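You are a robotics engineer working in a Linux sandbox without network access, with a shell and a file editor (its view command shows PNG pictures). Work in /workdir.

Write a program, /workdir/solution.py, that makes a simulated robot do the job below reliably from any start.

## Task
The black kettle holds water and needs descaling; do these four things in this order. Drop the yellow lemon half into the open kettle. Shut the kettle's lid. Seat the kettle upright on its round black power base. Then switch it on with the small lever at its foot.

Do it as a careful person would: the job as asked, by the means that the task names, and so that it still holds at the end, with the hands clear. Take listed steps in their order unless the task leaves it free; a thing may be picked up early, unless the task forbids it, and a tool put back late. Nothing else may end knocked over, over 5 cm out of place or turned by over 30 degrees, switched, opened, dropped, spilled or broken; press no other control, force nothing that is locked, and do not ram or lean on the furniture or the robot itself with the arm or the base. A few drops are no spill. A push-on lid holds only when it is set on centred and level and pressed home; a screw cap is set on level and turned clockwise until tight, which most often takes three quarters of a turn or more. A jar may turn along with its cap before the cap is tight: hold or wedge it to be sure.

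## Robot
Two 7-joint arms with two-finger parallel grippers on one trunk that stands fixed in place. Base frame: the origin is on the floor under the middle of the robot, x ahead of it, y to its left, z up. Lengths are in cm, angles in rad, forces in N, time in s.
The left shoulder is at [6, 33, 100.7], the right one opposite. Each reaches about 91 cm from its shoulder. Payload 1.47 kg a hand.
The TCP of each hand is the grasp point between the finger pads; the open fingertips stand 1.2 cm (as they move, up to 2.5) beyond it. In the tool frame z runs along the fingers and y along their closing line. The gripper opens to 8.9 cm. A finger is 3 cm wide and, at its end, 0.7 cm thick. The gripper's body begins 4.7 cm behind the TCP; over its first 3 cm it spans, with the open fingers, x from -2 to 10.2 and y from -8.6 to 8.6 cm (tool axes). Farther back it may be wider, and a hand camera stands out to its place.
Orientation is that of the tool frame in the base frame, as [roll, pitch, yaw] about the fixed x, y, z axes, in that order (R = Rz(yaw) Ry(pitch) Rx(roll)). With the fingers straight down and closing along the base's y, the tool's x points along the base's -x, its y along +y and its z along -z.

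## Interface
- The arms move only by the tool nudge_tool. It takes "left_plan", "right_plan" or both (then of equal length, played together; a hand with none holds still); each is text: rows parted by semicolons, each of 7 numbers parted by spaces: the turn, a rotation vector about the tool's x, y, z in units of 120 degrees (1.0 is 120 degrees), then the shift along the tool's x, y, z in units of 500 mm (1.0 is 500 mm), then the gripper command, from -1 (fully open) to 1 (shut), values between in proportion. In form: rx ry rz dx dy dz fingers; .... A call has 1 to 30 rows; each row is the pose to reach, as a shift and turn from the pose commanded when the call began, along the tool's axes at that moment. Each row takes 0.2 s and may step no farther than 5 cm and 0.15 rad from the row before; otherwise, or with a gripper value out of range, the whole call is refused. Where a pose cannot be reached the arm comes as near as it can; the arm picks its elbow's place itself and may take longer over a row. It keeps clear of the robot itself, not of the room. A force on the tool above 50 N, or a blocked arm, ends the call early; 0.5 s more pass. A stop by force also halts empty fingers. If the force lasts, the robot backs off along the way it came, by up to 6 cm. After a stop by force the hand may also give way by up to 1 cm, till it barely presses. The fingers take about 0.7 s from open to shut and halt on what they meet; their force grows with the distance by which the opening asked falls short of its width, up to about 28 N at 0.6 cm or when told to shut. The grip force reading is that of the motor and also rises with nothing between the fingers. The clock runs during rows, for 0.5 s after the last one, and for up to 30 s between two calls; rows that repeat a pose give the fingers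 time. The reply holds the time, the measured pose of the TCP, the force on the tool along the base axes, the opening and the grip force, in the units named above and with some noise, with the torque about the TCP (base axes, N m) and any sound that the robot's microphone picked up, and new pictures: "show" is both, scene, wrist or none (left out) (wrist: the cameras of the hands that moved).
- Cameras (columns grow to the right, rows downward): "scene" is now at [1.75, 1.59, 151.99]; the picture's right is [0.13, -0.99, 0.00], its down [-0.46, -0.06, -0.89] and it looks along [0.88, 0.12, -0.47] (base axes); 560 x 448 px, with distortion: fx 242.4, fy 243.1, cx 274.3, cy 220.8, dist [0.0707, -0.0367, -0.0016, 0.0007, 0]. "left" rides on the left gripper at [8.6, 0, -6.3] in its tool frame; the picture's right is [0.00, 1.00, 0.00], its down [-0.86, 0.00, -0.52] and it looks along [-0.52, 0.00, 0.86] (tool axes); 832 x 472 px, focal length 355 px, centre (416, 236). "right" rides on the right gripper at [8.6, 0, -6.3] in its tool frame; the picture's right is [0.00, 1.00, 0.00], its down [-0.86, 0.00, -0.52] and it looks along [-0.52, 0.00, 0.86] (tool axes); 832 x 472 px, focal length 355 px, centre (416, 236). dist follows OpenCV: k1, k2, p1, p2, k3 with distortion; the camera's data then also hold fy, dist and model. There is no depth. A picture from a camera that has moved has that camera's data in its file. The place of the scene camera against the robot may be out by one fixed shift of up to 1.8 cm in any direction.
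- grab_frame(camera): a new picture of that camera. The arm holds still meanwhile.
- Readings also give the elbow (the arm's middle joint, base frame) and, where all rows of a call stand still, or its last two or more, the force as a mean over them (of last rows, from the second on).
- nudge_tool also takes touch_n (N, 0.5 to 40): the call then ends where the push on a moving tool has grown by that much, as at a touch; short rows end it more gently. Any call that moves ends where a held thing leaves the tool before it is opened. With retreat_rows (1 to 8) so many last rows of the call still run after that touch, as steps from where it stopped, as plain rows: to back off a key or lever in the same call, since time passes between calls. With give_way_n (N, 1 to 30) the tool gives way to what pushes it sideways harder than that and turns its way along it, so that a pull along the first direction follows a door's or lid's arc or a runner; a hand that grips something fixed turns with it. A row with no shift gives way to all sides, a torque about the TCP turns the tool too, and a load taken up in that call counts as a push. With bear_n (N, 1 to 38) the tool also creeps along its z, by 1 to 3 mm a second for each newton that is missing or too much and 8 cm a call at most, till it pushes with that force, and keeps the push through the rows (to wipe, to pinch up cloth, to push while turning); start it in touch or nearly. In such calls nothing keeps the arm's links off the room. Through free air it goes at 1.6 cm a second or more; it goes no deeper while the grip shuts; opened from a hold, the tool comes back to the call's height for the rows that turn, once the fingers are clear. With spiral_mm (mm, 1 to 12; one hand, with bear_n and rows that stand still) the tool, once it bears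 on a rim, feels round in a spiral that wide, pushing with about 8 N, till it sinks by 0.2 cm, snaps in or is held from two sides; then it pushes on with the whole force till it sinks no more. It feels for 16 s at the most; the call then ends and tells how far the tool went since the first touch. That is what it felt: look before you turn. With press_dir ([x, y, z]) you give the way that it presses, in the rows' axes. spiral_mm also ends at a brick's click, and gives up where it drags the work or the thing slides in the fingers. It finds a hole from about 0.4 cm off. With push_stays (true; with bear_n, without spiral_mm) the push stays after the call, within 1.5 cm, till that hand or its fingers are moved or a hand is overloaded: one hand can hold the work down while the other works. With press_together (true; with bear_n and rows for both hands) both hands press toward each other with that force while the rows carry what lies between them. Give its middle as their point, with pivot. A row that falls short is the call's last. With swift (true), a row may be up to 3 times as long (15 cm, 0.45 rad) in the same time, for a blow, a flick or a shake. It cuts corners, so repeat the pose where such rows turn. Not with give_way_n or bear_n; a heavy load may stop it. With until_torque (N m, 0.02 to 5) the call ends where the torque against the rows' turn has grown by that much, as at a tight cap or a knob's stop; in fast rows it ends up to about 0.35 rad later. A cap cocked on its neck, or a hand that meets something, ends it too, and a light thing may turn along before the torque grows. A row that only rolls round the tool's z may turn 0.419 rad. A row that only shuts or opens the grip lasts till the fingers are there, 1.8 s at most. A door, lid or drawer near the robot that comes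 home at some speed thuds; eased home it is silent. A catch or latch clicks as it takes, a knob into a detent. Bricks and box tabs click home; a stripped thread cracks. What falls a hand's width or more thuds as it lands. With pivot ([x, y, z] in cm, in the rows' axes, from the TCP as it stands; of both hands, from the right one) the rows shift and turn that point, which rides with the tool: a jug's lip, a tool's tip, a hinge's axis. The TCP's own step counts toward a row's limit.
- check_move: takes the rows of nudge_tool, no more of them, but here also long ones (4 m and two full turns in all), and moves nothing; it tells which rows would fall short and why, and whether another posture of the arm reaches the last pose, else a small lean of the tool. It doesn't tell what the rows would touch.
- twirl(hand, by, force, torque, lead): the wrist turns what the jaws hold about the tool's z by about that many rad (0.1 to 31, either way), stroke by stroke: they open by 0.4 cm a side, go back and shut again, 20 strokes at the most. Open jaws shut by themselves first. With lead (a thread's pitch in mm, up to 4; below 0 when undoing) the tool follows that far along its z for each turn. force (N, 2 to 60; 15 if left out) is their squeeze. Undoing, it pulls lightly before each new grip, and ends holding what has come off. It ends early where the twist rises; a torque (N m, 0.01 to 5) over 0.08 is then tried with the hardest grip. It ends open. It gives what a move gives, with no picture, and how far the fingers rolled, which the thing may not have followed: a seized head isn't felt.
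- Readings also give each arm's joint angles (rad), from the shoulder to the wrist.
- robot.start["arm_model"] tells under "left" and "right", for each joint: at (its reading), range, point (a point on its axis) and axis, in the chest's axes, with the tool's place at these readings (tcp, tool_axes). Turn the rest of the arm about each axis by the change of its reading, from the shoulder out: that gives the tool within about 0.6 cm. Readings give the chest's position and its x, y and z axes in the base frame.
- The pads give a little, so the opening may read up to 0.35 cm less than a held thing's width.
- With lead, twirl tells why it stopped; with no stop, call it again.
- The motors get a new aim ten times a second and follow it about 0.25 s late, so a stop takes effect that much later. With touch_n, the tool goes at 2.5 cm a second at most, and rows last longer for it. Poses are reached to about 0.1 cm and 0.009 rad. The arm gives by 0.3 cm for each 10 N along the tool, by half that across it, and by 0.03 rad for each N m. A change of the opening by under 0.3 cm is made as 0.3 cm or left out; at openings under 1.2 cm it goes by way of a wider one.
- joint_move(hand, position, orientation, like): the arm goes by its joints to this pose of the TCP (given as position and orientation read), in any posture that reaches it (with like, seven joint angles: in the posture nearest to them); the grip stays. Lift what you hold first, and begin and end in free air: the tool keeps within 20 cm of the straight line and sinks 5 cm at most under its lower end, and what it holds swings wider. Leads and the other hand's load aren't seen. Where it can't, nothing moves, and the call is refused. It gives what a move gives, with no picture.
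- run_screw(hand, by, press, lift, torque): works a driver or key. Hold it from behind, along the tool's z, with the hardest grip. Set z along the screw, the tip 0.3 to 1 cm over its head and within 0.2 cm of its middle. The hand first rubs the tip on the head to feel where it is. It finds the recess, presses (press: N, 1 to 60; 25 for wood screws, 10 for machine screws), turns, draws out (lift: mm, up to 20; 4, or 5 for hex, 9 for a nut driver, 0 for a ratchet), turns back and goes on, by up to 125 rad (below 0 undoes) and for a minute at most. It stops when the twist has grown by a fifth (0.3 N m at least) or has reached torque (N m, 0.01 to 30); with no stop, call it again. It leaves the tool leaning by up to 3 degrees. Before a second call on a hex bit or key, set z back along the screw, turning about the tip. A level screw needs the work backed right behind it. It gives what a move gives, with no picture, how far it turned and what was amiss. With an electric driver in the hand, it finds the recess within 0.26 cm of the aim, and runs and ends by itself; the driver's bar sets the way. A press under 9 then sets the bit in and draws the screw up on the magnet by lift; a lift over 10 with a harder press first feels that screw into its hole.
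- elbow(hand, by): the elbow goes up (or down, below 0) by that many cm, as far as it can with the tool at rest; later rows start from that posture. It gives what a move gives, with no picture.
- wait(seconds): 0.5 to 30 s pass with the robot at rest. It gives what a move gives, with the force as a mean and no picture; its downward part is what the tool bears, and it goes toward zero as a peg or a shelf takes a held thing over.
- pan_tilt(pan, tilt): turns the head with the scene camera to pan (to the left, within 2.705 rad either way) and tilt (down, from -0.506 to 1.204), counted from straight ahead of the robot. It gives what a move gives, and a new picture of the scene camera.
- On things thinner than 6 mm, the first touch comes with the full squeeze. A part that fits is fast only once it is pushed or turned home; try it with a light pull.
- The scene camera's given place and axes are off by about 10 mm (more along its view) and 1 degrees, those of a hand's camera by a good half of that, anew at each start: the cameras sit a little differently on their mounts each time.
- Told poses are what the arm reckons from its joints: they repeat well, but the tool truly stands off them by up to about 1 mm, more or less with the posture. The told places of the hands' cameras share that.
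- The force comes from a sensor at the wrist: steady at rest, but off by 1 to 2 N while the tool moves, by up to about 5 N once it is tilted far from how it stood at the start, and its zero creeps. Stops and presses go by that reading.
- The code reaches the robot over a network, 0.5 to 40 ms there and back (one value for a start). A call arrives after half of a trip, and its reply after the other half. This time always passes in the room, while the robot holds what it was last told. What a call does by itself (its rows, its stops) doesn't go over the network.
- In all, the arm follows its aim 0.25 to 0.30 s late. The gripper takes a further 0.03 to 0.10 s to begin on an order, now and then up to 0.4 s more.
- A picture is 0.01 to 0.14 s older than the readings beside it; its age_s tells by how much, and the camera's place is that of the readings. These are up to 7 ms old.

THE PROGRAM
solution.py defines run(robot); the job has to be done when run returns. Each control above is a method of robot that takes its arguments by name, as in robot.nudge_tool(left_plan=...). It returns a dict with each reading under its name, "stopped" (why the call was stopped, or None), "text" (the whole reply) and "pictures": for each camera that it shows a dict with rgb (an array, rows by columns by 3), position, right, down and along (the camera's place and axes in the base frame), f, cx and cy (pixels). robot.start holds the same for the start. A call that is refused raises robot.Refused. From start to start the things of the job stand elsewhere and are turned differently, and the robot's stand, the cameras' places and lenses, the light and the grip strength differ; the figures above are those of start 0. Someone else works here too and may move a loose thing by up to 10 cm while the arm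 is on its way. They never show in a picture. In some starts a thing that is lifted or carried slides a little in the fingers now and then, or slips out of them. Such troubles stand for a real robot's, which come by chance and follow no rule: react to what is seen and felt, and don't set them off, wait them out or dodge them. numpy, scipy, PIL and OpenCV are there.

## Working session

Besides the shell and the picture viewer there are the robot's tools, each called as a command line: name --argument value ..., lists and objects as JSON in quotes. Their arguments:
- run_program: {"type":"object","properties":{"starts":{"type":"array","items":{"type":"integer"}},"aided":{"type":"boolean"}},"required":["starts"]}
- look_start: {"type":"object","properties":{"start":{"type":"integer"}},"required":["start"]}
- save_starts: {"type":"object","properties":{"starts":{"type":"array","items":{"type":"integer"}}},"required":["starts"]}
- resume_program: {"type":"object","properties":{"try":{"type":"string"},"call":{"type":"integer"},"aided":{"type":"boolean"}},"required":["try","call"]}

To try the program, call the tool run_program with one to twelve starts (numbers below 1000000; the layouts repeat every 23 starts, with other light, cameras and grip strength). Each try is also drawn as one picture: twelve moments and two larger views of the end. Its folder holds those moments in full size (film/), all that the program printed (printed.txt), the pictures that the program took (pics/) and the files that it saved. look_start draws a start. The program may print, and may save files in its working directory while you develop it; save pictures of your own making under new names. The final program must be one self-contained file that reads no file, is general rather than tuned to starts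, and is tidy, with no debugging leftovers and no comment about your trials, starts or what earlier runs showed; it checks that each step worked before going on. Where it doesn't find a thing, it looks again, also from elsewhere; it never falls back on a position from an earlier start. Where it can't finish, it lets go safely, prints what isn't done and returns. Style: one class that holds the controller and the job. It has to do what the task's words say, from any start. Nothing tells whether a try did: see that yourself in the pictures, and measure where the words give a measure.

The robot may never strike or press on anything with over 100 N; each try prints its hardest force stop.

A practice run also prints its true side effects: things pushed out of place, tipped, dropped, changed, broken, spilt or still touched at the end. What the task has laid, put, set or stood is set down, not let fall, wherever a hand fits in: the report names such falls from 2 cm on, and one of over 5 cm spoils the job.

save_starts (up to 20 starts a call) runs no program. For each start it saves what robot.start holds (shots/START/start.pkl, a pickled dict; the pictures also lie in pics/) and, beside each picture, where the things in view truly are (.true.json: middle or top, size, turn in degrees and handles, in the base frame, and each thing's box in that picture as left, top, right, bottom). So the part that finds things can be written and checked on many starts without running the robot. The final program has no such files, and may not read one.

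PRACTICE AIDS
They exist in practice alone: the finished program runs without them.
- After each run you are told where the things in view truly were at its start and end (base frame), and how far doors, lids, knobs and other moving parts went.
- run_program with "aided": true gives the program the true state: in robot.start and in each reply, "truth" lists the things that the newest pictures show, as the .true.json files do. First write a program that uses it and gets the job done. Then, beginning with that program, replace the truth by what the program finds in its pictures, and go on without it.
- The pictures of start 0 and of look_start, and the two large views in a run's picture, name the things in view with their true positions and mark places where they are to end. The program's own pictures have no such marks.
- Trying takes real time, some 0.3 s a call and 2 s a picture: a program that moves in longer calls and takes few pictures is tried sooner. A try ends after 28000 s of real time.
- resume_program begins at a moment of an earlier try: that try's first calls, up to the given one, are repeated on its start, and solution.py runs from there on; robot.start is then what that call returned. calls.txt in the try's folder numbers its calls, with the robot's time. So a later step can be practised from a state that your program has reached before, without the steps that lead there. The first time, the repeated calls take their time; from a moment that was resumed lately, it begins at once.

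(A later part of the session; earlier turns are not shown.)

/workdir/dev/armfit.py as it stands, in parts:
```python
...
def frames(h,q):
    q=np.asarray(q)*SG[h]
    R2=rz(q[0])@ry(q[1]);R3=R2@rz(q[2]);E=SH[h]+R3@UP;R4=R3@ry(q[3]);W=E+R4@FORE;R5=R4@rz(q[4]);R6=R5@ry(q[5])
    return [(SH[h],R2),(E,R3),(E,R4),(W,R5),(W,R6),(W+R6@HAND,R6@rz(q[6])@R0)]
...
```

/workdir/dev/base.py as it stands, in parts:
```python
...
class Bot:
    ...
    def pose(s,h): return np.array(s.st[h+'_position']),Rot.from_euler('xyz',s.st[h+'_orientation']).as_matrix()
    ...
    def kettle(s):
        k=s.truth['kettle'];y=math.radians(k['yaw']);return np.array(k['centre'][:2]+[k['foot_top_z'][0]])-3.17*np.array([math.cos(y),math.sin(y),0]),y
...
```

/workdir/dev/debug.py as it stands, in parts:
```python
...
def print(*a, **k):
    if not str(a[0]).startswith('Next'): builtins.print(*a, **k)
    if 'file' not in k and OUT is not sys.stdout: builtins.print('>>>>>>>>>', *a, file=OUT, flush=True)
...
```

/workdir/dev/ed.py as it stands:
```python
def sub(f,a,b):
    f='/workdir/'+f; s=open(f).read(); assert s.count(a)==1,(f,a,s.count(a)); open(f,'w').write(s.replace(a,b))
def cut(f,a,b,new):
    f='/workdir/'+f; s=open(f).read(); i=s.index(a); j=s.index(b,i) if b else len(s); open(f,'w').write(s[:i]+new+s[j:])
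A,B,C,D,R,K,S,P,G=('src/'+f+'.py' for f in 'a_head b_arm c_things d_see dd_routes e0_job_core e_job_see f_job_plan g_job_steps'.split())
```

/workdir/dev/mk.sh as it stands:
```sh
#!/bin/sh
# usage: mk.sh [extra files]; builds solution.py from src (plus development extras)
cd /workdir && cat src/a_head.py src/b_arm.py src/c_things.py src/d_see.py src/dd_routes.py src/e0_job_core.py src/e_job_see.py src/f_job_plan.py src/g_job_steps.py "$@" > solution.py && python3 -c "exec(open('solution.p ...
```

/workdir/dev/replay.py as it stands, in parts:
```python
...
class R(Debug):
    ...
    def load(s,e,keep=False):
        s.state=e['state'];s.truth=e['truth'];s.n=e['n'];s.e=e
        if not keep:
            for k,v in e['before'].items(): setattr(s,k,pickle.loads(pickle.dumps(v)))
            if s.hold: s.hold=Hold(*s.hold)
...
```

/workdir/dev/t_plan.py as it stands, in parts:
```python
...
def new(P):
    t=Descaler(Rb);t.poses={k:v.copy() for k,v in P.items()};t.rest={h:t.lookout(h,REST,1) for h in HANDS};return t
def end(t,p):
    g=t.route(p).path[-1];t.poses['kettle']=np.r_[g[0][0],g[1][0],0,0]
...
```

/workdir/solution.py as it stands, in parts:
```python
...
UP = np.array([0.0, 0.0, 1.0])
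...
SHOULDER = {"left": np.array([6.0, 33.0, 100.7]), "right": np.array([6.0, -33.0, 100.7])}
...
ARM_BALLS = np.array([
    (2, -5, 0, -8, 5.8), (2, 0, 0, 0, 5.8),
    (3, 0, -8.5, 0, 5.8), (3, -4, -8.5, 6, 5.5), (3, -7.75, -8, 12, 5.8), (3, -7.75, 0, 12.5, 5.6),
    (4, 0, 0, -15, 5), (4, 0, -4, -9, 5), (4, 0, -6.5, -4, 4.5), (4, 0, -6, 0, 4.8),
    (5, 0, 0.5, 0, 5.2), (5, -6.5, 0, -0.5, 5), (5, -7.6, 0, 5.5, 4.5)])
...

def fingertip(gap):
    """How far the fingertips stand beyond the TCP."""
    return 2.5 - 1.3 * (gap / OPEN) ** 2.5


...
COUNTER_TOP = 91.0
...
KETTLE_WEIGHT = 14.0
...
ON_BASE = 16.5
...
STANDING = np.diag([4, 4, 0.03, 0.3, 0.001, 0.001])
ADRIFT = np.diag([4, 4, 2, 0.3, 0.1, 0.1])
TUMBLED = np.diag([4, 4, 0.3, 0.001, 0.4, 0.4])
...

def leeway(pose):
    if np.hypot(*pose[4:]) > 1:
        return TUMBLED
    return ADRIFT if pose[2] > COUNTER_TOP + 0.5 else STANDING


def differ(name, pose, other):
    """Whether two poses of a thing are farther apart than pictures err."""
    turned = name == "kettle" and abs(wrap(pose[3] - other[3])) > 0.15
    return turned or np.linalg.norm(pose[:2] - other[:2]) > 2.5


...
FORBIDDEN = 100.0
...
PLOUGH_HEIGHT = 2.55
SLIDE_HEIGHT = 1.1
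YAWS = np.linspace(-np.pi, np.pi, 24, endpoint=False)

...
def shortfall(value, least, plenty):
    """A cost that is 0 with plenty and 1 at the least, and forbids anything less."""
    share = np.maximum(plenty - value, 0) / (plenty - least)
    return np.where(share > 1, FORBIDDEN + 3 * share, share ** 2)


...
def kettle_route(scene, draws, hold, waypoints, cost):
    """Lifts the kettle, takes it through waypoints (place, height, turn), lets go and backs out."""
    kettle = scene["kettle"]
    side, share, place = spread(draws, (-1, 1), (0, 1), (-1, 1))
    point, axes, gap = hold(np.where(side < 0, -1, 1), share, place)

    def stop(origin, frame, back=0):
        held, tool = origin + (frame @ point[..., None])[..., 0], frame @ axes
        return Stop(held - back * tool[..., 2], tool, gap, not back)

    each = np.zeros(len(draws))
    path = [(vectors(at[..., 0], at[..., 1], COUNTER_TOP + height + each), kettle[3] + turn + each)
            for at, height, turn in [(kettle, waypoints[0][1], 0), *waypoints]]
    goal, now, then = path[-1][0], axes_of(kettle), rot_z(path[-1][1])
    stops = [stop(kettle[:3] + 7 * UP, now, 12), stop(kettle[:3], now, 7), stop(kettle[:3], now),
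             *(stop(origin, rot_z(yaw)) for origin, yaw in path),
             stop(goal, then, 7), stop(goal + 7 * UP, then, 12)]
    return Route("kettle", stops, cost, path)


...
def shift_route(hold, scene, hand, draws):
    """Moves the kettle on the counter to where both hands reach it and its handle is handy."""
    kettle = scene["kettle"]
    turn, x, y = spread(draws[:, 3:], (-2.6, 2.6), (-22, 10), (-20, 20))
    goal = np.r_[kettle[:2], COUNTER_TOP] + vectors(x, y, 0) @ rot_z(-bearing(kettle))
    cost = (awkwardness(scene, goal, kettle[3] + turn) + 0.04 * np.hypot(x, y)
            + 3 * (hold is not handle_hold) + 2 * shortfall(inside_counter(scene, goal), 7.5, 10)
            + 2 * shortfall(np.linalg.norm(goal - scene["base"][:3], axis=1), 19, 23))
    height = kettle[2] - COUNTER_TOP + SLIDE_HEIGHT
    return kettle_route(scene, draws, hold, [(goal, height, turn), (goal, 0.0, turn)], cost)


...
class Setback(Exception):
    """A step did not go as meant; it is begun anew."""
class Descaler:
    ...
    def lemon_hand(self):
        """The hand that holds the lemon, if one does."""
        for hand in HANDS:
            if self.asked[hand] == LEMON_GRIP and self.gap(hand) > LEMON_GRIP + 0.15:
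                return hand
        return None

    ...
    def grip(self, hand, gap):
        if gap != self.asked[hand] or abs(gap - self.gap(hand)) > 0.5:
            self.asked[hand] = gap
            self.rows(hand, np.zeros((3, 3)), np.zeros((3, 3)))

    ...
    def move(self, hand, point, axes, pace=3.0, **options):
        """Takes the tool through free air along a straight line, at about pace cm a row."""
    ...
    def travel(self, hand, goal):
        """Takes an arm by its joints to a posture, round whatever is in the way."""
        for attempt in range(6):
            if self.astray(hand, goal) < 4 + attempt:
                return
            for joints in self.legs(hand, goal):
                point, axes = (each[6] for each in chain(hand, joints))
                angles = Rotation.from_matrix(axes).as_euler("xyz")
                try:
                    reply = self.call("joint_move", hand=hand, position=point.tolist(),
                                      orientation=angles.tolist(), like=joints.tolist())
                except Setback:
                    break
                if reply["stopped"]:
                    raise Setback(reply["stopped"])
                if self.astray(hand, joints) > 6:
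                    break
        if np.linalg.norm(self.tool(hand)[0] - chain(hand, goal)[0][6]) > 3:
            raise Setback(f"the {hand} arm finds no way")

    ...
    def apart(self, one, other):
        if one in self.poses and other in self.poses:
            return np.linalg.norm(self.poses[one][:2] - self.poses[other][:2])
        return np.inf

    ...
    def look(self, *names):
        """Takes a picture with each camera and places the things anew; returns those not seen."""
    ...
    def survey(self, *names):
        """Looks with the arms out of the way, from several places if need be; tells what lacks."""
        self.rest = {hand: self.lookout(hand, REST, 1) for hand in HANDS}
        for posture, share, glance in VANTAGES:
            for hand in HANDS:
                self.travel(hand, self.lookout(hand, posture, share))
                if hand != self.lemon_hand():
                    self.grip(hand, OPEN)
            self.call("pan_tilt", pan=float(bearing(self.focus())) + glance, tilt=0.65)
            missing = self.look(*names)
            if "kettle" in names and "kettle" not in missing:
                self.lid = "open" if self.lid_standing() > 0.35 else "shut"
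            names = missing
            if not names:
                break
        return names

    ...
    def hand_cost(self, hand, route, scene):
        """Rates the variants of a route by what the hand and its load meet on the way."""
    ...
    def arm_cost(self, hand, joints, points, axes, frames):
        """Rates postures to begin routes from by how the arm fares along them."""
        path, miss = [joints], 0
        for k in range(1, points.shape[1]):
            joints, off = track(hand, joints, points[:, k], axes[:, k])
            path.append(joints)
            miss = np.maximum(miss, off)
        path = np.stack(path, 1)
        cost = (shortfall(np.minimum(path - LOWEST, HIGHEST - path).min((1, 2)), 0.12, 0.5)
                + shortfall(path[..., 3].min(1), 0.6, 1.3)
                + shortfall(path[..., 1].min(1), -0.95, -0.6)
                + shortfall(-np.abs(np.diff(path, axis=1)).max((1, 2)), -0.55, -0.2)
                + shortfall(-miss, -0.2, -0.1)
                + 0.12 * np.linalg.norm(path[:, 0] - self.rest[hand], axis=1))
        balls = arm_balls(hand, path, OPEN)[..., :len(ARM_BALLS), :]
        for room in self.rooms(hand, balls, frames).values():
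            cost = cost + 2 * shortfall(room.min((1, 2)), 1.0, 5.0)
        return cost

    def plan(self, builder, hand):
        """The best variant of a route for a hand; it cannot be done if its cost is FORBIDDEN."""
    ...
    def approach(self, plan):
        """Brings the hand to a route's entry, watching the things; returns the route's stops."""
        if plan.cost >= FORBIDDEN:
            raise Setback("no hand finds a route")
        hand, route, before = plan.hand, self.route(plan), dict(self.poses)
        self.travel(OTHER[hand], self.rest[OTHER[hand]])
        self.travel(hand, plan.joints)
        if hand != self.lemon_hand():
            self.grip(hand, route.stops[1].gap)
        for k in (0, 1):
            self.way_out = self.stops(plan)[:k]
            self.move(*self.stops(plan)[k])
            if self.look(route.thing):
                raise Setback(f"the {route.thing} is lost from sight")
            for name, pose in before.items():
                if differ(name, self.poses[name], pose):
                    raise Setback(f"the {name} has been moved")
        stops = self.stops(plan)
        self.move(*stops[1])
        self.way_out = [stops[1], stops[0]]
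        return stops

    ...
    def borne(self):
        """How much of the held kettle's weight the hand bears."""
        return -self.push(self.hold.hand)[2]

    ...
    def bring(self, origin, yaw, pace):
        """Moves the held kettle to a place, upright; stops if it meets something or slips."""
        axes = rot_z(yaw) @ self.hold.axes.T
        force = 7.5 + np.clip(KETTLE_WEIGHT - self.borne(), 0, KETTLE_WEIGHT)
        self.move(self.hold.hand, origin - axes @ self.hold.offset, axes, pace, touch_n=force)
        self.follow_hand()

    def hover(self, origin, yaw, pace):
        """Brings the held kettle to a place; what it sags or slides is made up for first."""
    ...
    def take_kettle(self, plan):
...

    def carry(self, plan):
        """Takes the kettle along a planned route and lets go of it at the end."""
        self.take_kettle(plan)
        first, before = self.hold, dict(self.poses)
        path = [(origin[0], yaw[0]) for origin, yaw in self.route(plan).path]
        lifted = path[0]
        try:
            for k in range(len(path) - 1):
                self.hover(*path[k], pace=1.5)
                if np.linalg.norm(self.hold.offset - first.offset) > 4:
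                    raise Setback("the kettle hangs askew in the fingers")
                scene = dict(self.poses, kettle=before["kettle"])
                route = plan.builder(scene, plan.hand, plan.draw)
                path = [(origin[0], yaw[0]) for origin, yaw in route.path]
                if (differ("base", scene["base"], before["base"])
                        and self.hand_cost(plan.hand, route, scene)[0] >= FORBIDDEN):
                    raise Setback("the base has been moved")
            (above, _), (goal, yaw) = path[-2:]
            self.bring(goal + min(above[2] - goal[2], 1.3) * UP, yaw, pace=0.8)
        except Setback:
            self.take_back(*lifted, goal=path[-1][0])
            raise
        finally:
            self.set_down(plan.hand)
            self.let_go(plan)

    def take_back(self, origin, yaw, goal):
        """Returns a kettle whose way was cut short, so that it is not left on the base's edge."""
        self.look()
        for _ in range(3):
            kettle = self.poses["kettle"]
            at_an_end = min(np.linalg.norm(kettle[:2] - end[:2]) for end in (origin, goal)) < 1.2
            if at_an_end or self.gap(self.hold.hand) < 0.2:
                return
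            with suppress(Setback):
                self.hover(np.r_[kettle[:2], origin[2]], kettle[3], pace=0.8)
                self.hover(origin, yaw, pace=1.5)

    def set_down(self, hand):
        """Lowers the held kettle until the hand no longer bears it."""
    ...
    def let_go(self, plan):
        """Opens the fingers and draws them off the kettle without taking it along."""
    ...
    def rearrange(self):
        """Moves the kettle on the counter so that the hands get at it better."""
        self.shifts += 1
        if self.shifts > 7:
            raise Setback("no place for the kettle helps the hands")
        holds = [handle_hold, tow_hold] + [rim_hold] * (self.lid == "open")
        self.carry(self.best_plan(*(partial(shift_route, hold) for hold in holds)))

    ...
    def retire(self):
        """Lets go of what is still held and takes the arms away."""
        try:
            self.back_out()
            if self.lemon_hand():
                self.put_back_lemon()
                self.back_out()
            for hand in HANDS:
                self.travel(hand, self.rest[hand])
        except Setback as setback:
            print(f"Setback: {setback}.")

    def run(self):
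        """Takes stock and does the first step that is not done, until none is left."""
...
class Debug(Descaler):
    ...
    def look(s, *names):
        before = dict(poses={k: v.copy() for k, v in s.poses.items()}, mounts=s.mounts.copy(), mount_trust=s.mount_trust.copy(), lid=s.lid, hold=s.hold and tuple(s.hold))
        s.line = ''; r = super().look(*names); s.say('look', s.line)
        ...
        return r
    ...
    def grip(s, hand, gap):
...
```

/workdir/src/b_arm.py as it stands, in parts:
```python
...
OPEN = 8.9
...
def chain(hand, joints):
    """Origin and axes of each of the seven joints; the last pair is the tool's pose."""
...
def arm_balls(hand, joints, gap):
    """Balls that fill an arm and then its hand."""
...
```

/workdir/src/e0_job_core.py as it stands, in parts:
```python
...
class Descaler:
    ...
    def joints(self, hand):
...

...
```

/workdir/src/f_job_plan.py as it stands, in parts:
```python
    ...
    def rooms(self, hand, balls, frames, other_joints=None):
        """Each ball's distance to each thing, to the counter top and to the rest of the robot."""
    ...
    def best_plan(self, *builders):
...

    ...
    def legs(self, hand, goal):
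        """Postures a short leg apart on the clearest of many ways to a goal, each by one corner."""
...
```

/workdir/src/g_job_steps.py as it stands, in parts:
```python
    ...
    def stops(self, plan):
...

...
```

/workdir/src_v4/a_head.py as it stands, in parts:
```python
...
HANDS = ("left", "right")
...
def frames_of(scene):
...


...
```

```bash
cd /workdir; grep -v look runs/038_start38/trace.txt | cut -c1-200;  grep -v look runs/038_start15/trace.txt | cut -c1-200; sed -n '146,154p' runs/038_start21/calls.txt | cut -c1-300; grep -n -i "block" runs/036_start16/calls.txt | cut -c1-400
```

```text
 13    14 lid 0.81
>>>>>>>>> Next: drop the lemon into the kettle.
 13    14 == approach take_route right 0.2 [1.   0.65 0.9  0.71 0.02 0.02]
 24    34 grip 3.7 5.2 [-0.2, -0.5, 1.2] [0.01, -0.02, -0.02]
 26    37 == approach drop_route right 0.6 [0.78 0.37 0.18 0.   1.   0.61]
 40    47 heard: thud
 44    49 inside True
 55    59 lid 0.70
>>>>>>>>> Next: shut the lid.
 55    59 == approach shift_routerim_hold() right 16.6 [0.62 0.95 1.   1.   0.17 0.68]
 70    86 grip 0.0 0.8 [-0.5, 0.2, 0.4] [0.11, 0.71, 0.17]
100   108 STOP stopped in row 8 (right hand): the force on the tool changed by as much as was asked; the  [0.5, 0.0, -0.9] [-0.8, -0.8, -9.5]
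>>>>>>>>> Setback: the kettle hangs askew in the fingers.
121   135 lid 0.68
>>>>>>>>> Next: shut the lid.
121   135 == approach lid_route right 0.8 [0.43 0.51 0.53 0.05 0.99 0.9 ]
126   146 heard: click
>>>>>>>>> Setback: the right arm finds no way.
142   162 lid 0.07
>>>>>>>>> Next: seat the kettle on its base.
142   162 == approach shift_routehandle_hold() right 118.2 [0.36 0.81 0.04 0.92 0.35 1.  ]
>>>>>>>>> Setback: no hand finds a route.
146   176 lid 0.07
>>>>>>>>> Next: seat the kettle on its base.
146   176 == approach shift_routehandle_hold() right 18.6 [0.17 0.81 0.85 0.79 0.31 0.93]
161   201 grip 0.0 4.92 [1.2, -0.1, 0.1] [0.87, -0.5, 0.18]
169   211 STOP stopped in row 14 (right hand): the force on the tool changed by as much as was asked; the [0.5, -0.2, -0.7] [-0.4, -0.2, -12.4]
179   224 STOP stopped in row 9 (right hand): the force on the tool changed by as much as was asked; the  [0.1, -0.1, -0.9] [-0.4, -0.8, -10.0]
198   247 lid 0.05
>>>>>>>>> Next: seat the kettle on its base.
198   247 == approach seat_route(None,) right 1.0 [0.05 0.89 0.82 0.46 0.09 0.88]
210   261 grip 0.0 4.88 [-1.0, 2.3, -0.1] [0.57, 0.81, 0.0]
226   290 STOP stopped in row 14 (right hand): the force on the tool changed by as much as was asked; the [0.6, -0.3, -0.8] [-0.8, -0.2, -9.0]
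243   310 lid 0.01
>>>>>>>>> Next: switch the kettle on.
243   310 == approach lever_route right 0.6 [0.34 0.16 0.24 0.46 0.37 0.76]
259   331 heard: click
264   334 lamp 199
274   350 lid 0.01
>>>>>>>>> Done.
274   350 end cpu 65
 13    13 lid 0.72
>>>>>>>>> Next: drop the lemon into the kettle.
 13    13 == approach take_route right 0.2 [1.   0.64 0.92 0.68 0.68 1.  ]
 25    32 grip 3.7 5.16 [1.0, 0.7, 1.1] [-0.15, 0.02, 0.04]
 27    36 == approach drop_route right 0.5 [0.78 0.34 0.01 0.12 1.   0.89]
 42    47 heard: thud
 46    49 inside True
 57    60 lid 0.68
>>>>>>>>> Next: shut the lid.
 57    60 == approach shift_routerim_hold() right 17.4 [0.82 0.21 0.02 0.05 0.04 1.  ]
 72    87 grip 0.0 1.01 [-0.4, 2.6, 0.1] [-0.68, -0.19, -0.01]
 85   118 STOP stopped in row 9 (right hand): the force on the tool changed by as much as was asked; the  [1.3, -0.3, 0.8] [0.6, -1.3, -9.3]
106   146 lid 0.86
>>>>>>>>> Next: shut the lid.
106   146 == approach lid_route right 0.8 [0.67 0.51 0.46 0.84 0.09 0.01]
117   164 heard: click
125   171 lid 0.06
>>>>>>>>> Next: seat the kettle on its base.
125   171 == approach seat_route(None,) right 1.2 [0.56 0.62 0.77 0.36 1.   0.58]
141   193 grip 0.0 4.56 [0.7, -1.2, -0.7] [-1.25, -0.27, -0.18]
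164   225 STOP stopped in row 15 (right hand): the force on the tool changed by as much as was asked; the [1.5, -0.4, 0.6] [-0.2, -0.5, -9.7]
185   251 lid 0.01
>>>>>>>>> Next: switch the kettle on.
185   251 == approach lever_route right 0.2 [0.63 0.36 0.98 0.31 0.03 0.87]
196   265 heard: click
201   268 lamp 186
208   274 lid 0.01
>>>>>>>>> Done.
208   274 end cpu 39
146 190.1 s grab_frame
147 190.2 s grab_frame
148 192.8 s pan_tilt
149 192.8 s grab_frame
150 192.8 s grab_frame
151 192.9 s grab_frame
152 195.3 s pan_tilt
153 195.4 s grab_frame
154 195.4 s grab_frame
```

```bash
cd /workdir; cat > dev/q25.py <<'E'
# static joint torques while the kettle hangs in a hand
exec(open('/workdir/dev/lib.py').read())
def torques(hand,q,K,links=1,load=1):
    o,a=chain(hand,q); hinge=np.array([a[k,:,1 if k%2 else 2] for k in range(7)])
    sh,el,wr,tcp=o[0],o[2],o[4],o[6]
    m=[(1,sh+.45*(el-sh),1.87),(2,el-a[2]@[1,0,1.2],1.64),(3,el+a[3]@[-5.9,0,7.1],1.73),(4,wr-a[4]@[0,0,6.6],1.32),(5,wr+a[5]@[-6.4,0,2.6],1.33),(6,tcp-15*a[6][:,2],.17),(6,tcp-9*a[6][:,2],.9)]
    m=[(j,p,w*links) for j,p,w in m]+[(6,K,1.46*load)]
    return np.array([sum(np.cross((p-o[k])/100,[0,0,-9.81*w])@hinge[k] for j,p,w in m if j>=k) for k in range(7)])
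if __name__=='__main__':
  rows=[]
  for d in sorted(glob.glob('runs/03[1-9]*')+glob.glob('runs/04*')):
    try: calls=pickle.load(open(d+'/calls.pkl','rb'))
    except Exception: continue
    for i,(n,c,k,s) in enumerate(calls):
        if c!='nudge_tool' or 'touch_n' not in k: continue
        for h in HANDS:
            t={x['name']:x for x in s.get('truth') or []}.get('kettle')
            if t and s[h+'_ft_force'][2]<-11 and 3<s[h+'_finger_gap']<5.3:
                y=math.radians(t['yaw']);K=np.array(t['centre'])-2.5*np.array([math.cos(y),math.sin(y),0]);q=np.array(s[h+'_joint angles'])
                rows.append((d[5:],n,h[0],'BLOCK' if 'blocked' in (s['stopped'] or '') else '',np.abs(torques(h,q,K)),np.abs(torques(h,q,K,0)),q))
  print(len(rows))
  for r in rows:
    if r[3]: print(*r)
  for j in (1,2,3,4,5,6):
    print('joint',j,[(r[0],r[1],round(r[4][j],1),round(r[5][j],1)) for r in sorted([r for r in rows if not r[3]],key=lambda r:-r[4][j])[:4]])
E
python3 dev/q25.py | sed 's/np.float64//g'; python3 - <<'E'
import pickle
for n,c,k,s in pickle.load(open('/workdir/runs/038_start18/calls.pkl','rb')):
    if n in (210,211,212,213,215,216,220): print(n,s['left_joint angles'], s['left_elbow'])
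    if n==212: print(s['text'][:600])
E
```

```text
557
038_start18 212 l BLOCK [ 0.   48.34  9.67 13.2   4.39  0.31  1.65] [ 0.   12.61  2.98  4.78  2.89  0.19  1.65] [ 0.82  1.22 -1.11  0.91  2.42  1.38 -2.23]
038_start18 216 l BLOCK [ 0.   49.05  8.3  13.69  4.33  0.49  1.63] [ 0.   12.83  2.46  4.96  2.86  0.3   1.63] [ 0.78  1.23 -1.07  0.84  2.37  1.36 -2.17]
038_start18 220 l BLOCK [ 0.   49.19  7.84 14.15  4.27  0.67  1.63] [ 0.   12.89  2.3   5.13  2.84  0.41  1.63] [ 0.76  1.21 -1.05  0.82  2.32  1.35 -2.14]
038_start18 224 l BLOCK [ 0.   49.    7.88 14.79  4.29  0.68  1.6 ] [ 0.   12.87  2.29  5.37  2.87  0.41  1.6 ] [ 0.77  1.19 -1.02  0.84  2.28  1.34 -2.13]
038_start18 228 l BLOCK [ 0.   48.65  8.18 15.48  4.24  0.68  1.62] [ 0.   12.79  2.41  5.62  2.83  0.42  1.62] [ 0.78  1.16 -1.    0.87  2.24  1.34 -2.14]
joint 1 [('031_start79', 210, (47.5), (10.8)), ('034_start194', 120, (46.6), (12.0)), ('034_start194', 116, (45.6), (11.8)), ('034_start194', 190, (45.5), (10.0))]
joint 2 [('035_start102', 227, (23.2), (8.6)), ('035_start102', 229, (23.1), (8.6)), ('035_start102', 228, (23.1), (8.6)), ('035_start102', 233, (22.9), (8.5))]
joint 3 [('038_start21', 115, (23.2), (8.5)), ('038_start38', 221, (23.2), (8.2)), ('038_start21', 119, (23.2), (8.5)), ('038_start44', 112, (23.2), (8.5))]
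joint 4 [('033_start119', 163, (6.8), (4.3)), ('033_start119', 142, (6.8), (4.3)), ('033_start119', 141, (6.8), (4.3)), ('032_start96', 113, (6.7), (4.3))]
joint 5 [('038_start18', 323, (5.9), (3.7)), ('038_start18', 324, (5.9), (3.6)), ('038_start18', 328, (5.8), (3.6)), ('038_start18', 332, (5.8), (3.6))]
joint 6 [('035_start118', 177, (1.7), (1.7)), ('038_start16', 86, (1.7), (1.7)), ('035_start118', 178, (1.7), (1.7)), ('034_start194', 165, (1.7), (1.7))]
210 [0.82, 1.223, -1.087, 0.927, 2.447, 1.384, -2.293] [28.69, 15.41, 108.4]
211 [0.812, 1.225, -1.077, 0.916, 2.443, 1.384, -2.255] [28.89, 15.6, 108.29]
212 [0.82, 1.223, -1.108, 0.908, 2.421, 1.375, -2.232] [28.8, 15.51, 108.5]
clock: 209.2
left_position: [74.1, -14.92, 103.29]
left_orientation: [-1.896, -0.976, -2.722]
left_ft_force: [-1.1, -0.4, -15.7]
left_moment: [-0.44, 1.45, 0.2]
left_finger_gap: 4.85
left_finger_force: 25.0
left_joint angles: [0.82, 1.223, -1.108, 0.908, 2.421, 1.375, -2.232]
left_elbow: [28.8, 15.51, 108.5]
right_position: [43.72, -36.21, 129.83]
right_orientation: [-3.056, -1.503, 0.796]
right_ft_force: [-0.6, -0.4, -4.3]
right_moment: [0.51, -0.4, -0.04]
right_finger_gap: 8.88
right_finger_force: 0.1
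right_joint angles: [-0.476, -0.583, -0.218, 2.243, 1.388, 1.522, -1.662]
right_elbow: [-4.
213 [0.82, 1.223, -1.108, 0.908, 2.421, 1.375, -2.232] [28.8, 15.51, 108.5]
215 [0.82, 1.223, -1.108, 0.908, 2.421, 1.375, -2.232] [28.8, 15.51, 108.5]
216 [0.777, 1.225, -1.073, 0.841, 2.372, 1.36, -2.169] [29.48, 16.42, 108.31]
220 [0.764, 1.213, -1.051, 0.822, 2.321, 1.347, -2.142] [29.6, 16.7, 108.51]
```

```bash
cd /workdir; cat > dev/q26.py <<'E'
import sys;sys.argv=sys.argv[:1]
exec(open('/workdir/dev/t_plan.py').read().split("if __name__")[0])
np.set_printoptions(precision=2)
L=pickle.load(open('runs/038_start21/log.pkl','rb'));e=L[-1]
t=new(e['before']['poses']);t.lid='shut';t.state=e['state']
p=t.best_plan(lever_route);print(p.cost,p.joints,t.joints('left'),t.rest)
h='left';ways=t.joints(h)+np.linspace(0,1,13)[:,None]*(p.joints-t.joints(h))
r=t.rooms(h,arm_balls(h,ways,OPEN),frames_of(t.poses),t.joints('right'))
for k,v in r.items(): print(k,v.min(1),v.argmin(1))
print(t.stops(p)[0][1],len(t.legs(h,p.joints)))
E
python3 dev/q26.py; cat >> dev/q25.py <<'E'
  A=[];b=[]
  rng=np.random.default_rng(0)
  for r in rows:
    h='left' if r[2]=='l' else 'right';q=r[6];o,a=chain(h,q);hd=a[0][:,0]
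    A.append([(o[k]-o[0])@hd for k in (2,4,6)]);b.append(abs(torques(h,q,o[6],1,0)[1]))
  A=np.array(A)*.0981;x=np.linalg.lstsq(A,b,rcond=None)[0];print(x,np.std(A@x-b),np.abs(A@x-b).max())
E
python3 dev/q25.py | tail -1; sed -n '/== approach shift_routerim/,/Setback/p' runs/038_start38/trace.txt | cut -c1-140
```

```text
0.9739180237059455 [-0.83  0.18 -0.13  1.74  0.69  0.64 -0.98] [-1.32 -0.59 -0.25  2.24  1.36  1.5  -1.65] {'left': array([-1.39, -0.58, -0.21,  2.24,  1.39,  1.53, -1.66]), 'right': array([ 0.13, -0.58, -0.21,  2.24,  1.39,  1.53, -1.66])}
robot [3.39 3.78 4.17 4.64 5.11 5.5  5.8  6.02 6.15 6.2  6.16 6.03 5.82] [1 0 0 0 0 0 0 0 0 0 0 0 0]
top [21.76 22.46 23.09 23.64 24.11 24.5  24.59 22.95 21.46 20.12 18.92 17.84 16.87] [ 0  0  0  0  0  0 19 19 19 19 19 19 19]
kettle [30.11 27.71 25.56 23.67 21.41 18.8  16.22 13.66 11.24  8.99  7.03  5.51  3.83] [19 19 19 19 14 14 13 13 13 13 13 15 16]
base [45.25 42.55 39.98 37.54 35.24 33.05 30.7  28.05 25.43 22.85 20.32 17.89 15.61] [19 19 19 19 19 19 14 14 14 14 14 14 14]
counter [25.21 21.94 18.83 15.93 13.28 10.97  9.09  7.13  4.98  2.94  1.21  0.08 -0.75] [19 19 19 19 19 19 19 18 18 18 18 20 21]
[ 48.52  83.51 109.54] 0
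[4.25 2.41 1.19] 4.5741871804958505 47.70132466240839
 55    59 == approach shift_routerim_hold() right 16.6 [0.62 0.95 1.   1.   0.17 0.68]
 64    78 look  K83(-0.0 -0.1 z0.0 y0 t0.0/0) B84(-0.1 -0.1)
 68    81 look  K81(-0.1 -0.2 z0.0 y0 t0.0/0) B79(-0.2 -0.1)
 70    86 grip 0.0 0.8 [-0.5, 0.2, 0.4] [0.11, 0.71, 0.17]
 77    92 look  K82(-0.8 -0.1 z0.3 y0 t5.1/5) B79(0.0 -0.1)
 82    96 look  K85(-0.6 -0.1 z0.2 y1 t4.3/4) B78(0.0 -0.1)
 87    99 look  K84(-0.7 -0.1 z0.4 y-0 t4.4/4) B77(-0.1 -0.4)
 90    99 look  K84(-0.7 -0.2 z0.4 y-0 t4.4/4) B78(-0.0 -0.1)
 94   101 look  K54/33(0.2 -0.1 z0.8 y3 t1.7/4) B77(-0.1 -0.5)
 99   106 look  K78(-0.4 -0.1 z0.7 y2 t3.2/3) B79(0.0 -0.2)
100   108 STOP stopped in row 8 (right hand): the force on the tool changed by as much as was asked; the  [0.5, 0.0, -0.9] [-0.8, -0.8, -9.5
107   115 look  K85(0.1 -0.1 z0.0 y1 t0.0/0) B79(-0.0 -0.2)
>>>>>>>>> Setback: the kettle hangs askew in the fingers.
```

```bash
cd /workdir; sed -i 's/b.append(abs(torques(h,q,o\[6\],1,0)\[1\]))/b.append(torques(h,q,o[6],1,0)[1])/' dev/q25.py; python3 dev/q25.py | tail -1; python3 - <<'E'
import pickle,numpy as np
np.set_printoptions(precision=2,suppress=True,linewidth=200)
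for n,c,k,s in pickle.load(open('/workdir/runs/038_start38/calls.pkl','rb')):
    if 126<=n<=142 and c!='grab_frame': print(n,c,np.array(k.get('like',[])),np.array(s['right_joint angles']),np.array(s['right_position']),np.array(k.get('position',[])))
E
```

```text
[4.2  3.1  0.83] 0.613219869033453 1.2364731941529712
126 joint_move [ 0.89  1.17 -2.52  1.69  1.03  1.58 -0.2 ] [ 1.51  0.76 -2.42  1.76  0.37  1.19  0.19] [ 44.95 -54.55 131.46] [ 44.96 -54.55 131.44]
127 joint_move [ 1.01  0.83 -2.27  1.71  0.75  1.34 -0.04] [ 1.02  0.82 -2.27  1.71  0.74  1.33 -0.03] [ 45.19 -62.27 126.05] [ 45.12 -62.27 126.09]
128 joint_move [ 0.89  1.17 -2.52  1.69  1.03  1.58 -0.2 ] [ 1.18  0.98 -2.43  1.73  0.73  1.35 -0.04] [ 44.89 -54.47 131.46] [ 44.96 -54.55 131.44]
129 joint_move [ 0.94  1.01 -2.27  1.68  0.88  1.41 -0.2 ] [ 1.3   0.68 -2.21  1.73  0.43  1.17  0.07] [ 48.88 -58.39 125.55] [ 48.92 -58.33 125.65]
130 joint_move [ 1.04  0.96 -2.32  1.7   0.76  1.35 -0.08] [ 1.31  0.74 -2.29  1.72  0.44  1.19  0.12] [ 46.62 -58.17 128.6 ] [ 46.59 -58.14 128.61]
131 joint_move [ 0.82  1.12 -2.34  1.59  0.54  1.66 -0.05] [ 1.31  0.66 -2.19  1.62 -0.04  1.52  0.39] [ 38.73 -58.21 126.39] [ 38.74 -58.19 126.43]
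132 joint_move [ 1.04  0.9  -2.27  1.68  0.5   1.53  0.06] [ 1.25  0.72 -2.25  1.69  0.27  1.45  0.24] [ 40.97 -58.25 124.13] [ 40.99 -58.28 124.13]
133 joint_move [ 0.94  0.43 -1.73  1.43  0.46  1.27 -0.29] [ 0.95  0.41 -1.72  1.44  0.42  1.26 -0.27] [ 57.52 -57.5  123.06] [ 57.5  -57.51 123.05]
134 joint_move [ 0.62  0.15 -1.22  1.18  0.66  1.08 -0.81] [ 0.58  0.14 -1.16  1.18  0.63  1.08 -0.8 ] [ 63.91 -51.9  138.91] [ 63.93 -51.89 138.9 ]
135 joint_move [ 0.3  -0.13 -0.7   0.92  0.85  0.9  -1.34] [ 0.31 -0.12 -0.72  0.9   0.86  0.91 -1.33] [ 49.11 -44.96 167.53] [ 49.09 -45.02 167.49]
136 joint_move [-0.24 -0.28 -0.54  1.36  1.03  1.11 -1.44] [-0.21 -0.28 -0.56  1.37  1.03  1.1  -1.45] [ 45.16 -58.28 153.13] [ 45.21 -58.23 153.18]
137 joint_move [-0.78 -0.43 -0.37  1.8   1.21  1.32 -1.55] [-0.74 -0.44 -0.4   1.81  1.2   1.29 -1.55] [ 36.67 -63.07 140.62] [ 36.69 -63.1  140.64]
138 joint_move [-1.32 -0.58 -0.21  2.24  1.39  1.53 -1.66] [-1.31 -0.58 -0.22  2.24  1.39  1.52 -1.66] [ 28.94 -63.05 129.86] [ 28.92 -63.05 129.87]
139 pan_tilt [] [-1.31 -0.58 -0.22  2.24  1.39  1.52 -1.66] [ 28.89 -63.04 129.89] []
```

```bash
cd /workdir; python3 - <<'E'
exec(open('dev/ed.py').read())
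sub(B,'''def fingertip(gap):''','''def shoulder_torque(hand, joints, place, weight):
    """What the shoulder bears (N m) of its elbow, wrist and hand, and of a weight at a place."""
    origins, axes = chain(hand, joints)
    places = np.concatenate([origins[..., 2::2, :], place[..., None, :]], -2) - SHOULDER[hand]
    return np.abs((places @ axes[..., 0, :, :1])[..., 0] @ [41, 30, 8, weight]) / 100


def fingertip(gap):''')
sub(P,'''        balls = arm_balls(hand, path, OPEN)[..., :len(ARM_BALLS), :]
''','''        kettle = frames["kettle"][0]
        if kettle.ndim > 1:
            torque = shoulder_torque(hand, path, kettle, KETTLE_WEIGHT) * aloft(kettle)
            cost = cost + 2 * shortfall(-torque.max(1), -46.5, -41)
        balls = arm_balls(hand, path, OPEN)[..., :len(ARM_BALLS), :]
''')
sub(D,'''def leeway(pose):
    if np.hypot(*pose[4:]) > 1:
        return TUMBLED
    return ADRIFT if pose[2] > COUNTER_TOP + 0.5 else STANDING
''','''def aloft(place):
    return place[..., 2] > COUNTER_TOP + 0.5


def leeway(pose):
    if np.hypot(*pose[4:]) > 1:
        return TUMBLED
    return ADRIFT if aloft(pose) else STANDING
''')
sub(R,'SLIDE_HEIGHT = 1.1\n','SHIFT_HEIGHT = 1.1\n')
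sub(R,'''    height = kettle[2] - COUNTER_TOP + SLIDE_HEIGHT
''','''    height = kettle[2] - COUNTER_TOP + SHIFT_HEIGHT if hold is handle_hold else 0.0
''')
sub(R,'''"""Lifts the kettle, takes it through waypoints (place, height, turn), lets go and backs out."""''','''"""Grips the kettle, takes it through waypoints (place, height, turn), lets go and backs out."""''')
sub(G,'''        self.travel(hand, plan.joints)
        if hand != self.lemon_hand():
            self.grip(hand, route.stops[1].gap)
''','''        if hand != self.lemon_hand():
            self.grip(hand, route.stops[1].gap)
        self.travel(hand, plan.joints)
''')
sub(G,'''            except Setback:
                self.look()
                if attempt > 3 or self.borne() < KETTLE_WEIGHT / 2:
''','''            except Setback as setback:
                self.look()
                if attempt > 3 or "blocked" in str(setback) or self.borne() < KETTLE_WEIGHT / 2:
''')
cut(G,'    def carry(self, plan):','    def take_back(','''    def carry(self, plan):
        """Lifts or slides the kettle along a planned route and lets go of it at the end."""
        self.take_kettle(plan)
        try:
            path = [(origin[0], yaw[0]) for origin, yaw in self.route(plan).path]
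            if aloft(path[0][0]):
                self.lift_along(plan, path)
            else:
                self.move(*self.stops(plan)[-3], pace=1.0, touch_n=12)
        finally:
            self.set_down(plan.hand)
            self.let_go(plan)

    def lift_along(self, plan, path):
        """Takes the held kettle through the air to just above its goal, watching the base."""
        first, before, lifted = self.hold, dict(self.poses), path[0]
        try:
            for k in range(len(path) - 1):
                self.hover(*path[k], pace=1.5)
                if np.linalg.norm(self.hold.offset - first.offset) > 4:
                    raise Setback("the kettle hangs askew in the fingers")
                scene = dict(self.poses, kettle=before["kettle"])
                route = plan.builder(scene, plan.hand, plan.draw)
                path = [(origin[0], yaw[0]) for origin, yaw in route.path]
                if (differ("base", scene["base"], before["base"])
                        and self.hand_cost(plan.hand, route, scene)[0] >= FORBIDDEN):
                    raise Setback("the base has been moved")
            (above, _), (goal, yaw) = path[-2:]
            self.bring(goal + min(above[2] - goal[2], 1.3) * UP, yaw, pace=0.8)
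        except Setback:
            self.take_back(*lifted, goal=path[-1][0])
            raise

''')
sub(G,'''        holds = [handle_hold, tow_hold] + [rim_hold] * (self.lid == "open")
''','''        holds = [handle_hold]
        if self.apart("kettle", "base") > ON_BASE:
            holds += [tow_hold, rim_hold] if self.lid == "open" else [tow_hold]
''')
E
dev/mk.sh; awk 'length>100{print FILENAME": "FNR}' solution.py; python3 dev/t_plan.py $(seq 0 22)
```

```text
1547 solution.py
0 OK   lemon r 1.3 5.1 lid r 0.8 (0.5) seat l 0.4 lever l 0.3 6s
1 OK   lemon l 1.5 0.5 lid r 0.4 (1.7) seat r 1.7 lever r 0.2 8s
2 OK   lemon l 0.3 0.5 lid r 0.8 (0.8) seat r 0.8 lever r 0.2 6s
3 OK   lemon r 1.1 0.5 lid l 0.6 (9.2) SHIFT(2.3 111.6 13.0 now 10.9)r[-1 2 114] lid l 0.6 (0.7) seat l 0.7 lever l 0.3 17s
4 OK   lemon l 0.4 1.7 lid r 0.3 (1.4) seat l 1.4 lever l 0.4 7s
5 OK   lemon l 0.4 5.2 lid r 0.8 (1.4) seat r 1.5 lever l 0.6 7s
6 OK   lemon l 1.0 0.5 lid r 0.6 (1.4) seat r 1.4 lever r 0.1 11s
7 OK   lemon l 0.4 3.4 lid l inf (inf) SHIFT(inf inf 14.9 now 20.7)r[-20 5 -68] lid r 0.5 (0.4) seat r 0.4 lever r 0.1 14s
8 OK   lemon l 0.2 0.5 lid r 0.6 (1.1) seat r 1.1 lever r 0.4 6s
9 OK   lemon r 1.2 1.4 lid r 0.6 (2.3) seat r 2.3 lever l 0.5 7s
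10 OK   lemon l 7.1 1.9 lid l 0.6 (2.2) seat r 2.2 lever r 0.5 7s
11 OK   lemon r 1.4 0.5 lid r 0.7 (1.4) seat r 1.3 lever l 0.6 7s
12 OK   lemon l 0.3 1.8 lid r 0.6 (1.9) seat l 1.5 lever l 0.4 6s
13 OK   lemon l 0.2 0.8 lid r 0.6 (2.0) seat r 1.9 lever r 0.5 8s
14 OK   lemon l 0.2 0.8 lid r 2.0 (214.4) SHIFT(7.3 inf 10.0 now 14.2)r[-5 12 -94] lid r 0.5 (0.8) seat l 0.8 lever l 0.2 16s
15 OK   lemon r 0.2 0.5 lid r 0.8 (105.5) SHIFT(117.6 126.4 18.1 now 23.3)r[9 24 -136] lid r 0.7 (0.7) seat r 0.7 lever r 0.1 15s
16 OK   lemon r 1.7 0.5 lid l 0.5 (315.5) SHIFT(2.3 7.4 12.8 now 10.4)r[2 -6 106] lid l 0.6 (1.0) seat l 0.9 lever l 0.5 17s
17 OK   lemon r 0.8 4.3 lid r 0.7 (0.5) seat l 0.5 lever l 0.2 7s
18 OK   lemon r 1.2 7.8 lid r 2.2 (inf) SHIFT(inf 6.2 inf now 13.3)r[-19 18 22] lid r 0.6 (0.7) seat l 0.7 lever l 0.4 13s
19 OK   lemon l 0.6 0.7 lid l 0.6 (2.3) seat l 2.1 lever l 0.9 7s
20 OK   lemon l 0.6 3.2 lid l 0.4 (3.0) seat r 3.0 lever l 1.8 7s
21 OK   lemon l 1.0 0.7 lid l 0.7 (2.9) seat l 3.3 lever l 0.4 6s
22 OK   lemon l 0.4 2.4 lid r 0.4 (1.3) seat l 1.3 lever l 0.4 6s
```

```bash
cd /workdir; dev/mk.sh dev/debug.py
```

```text
1618 solution.py
```

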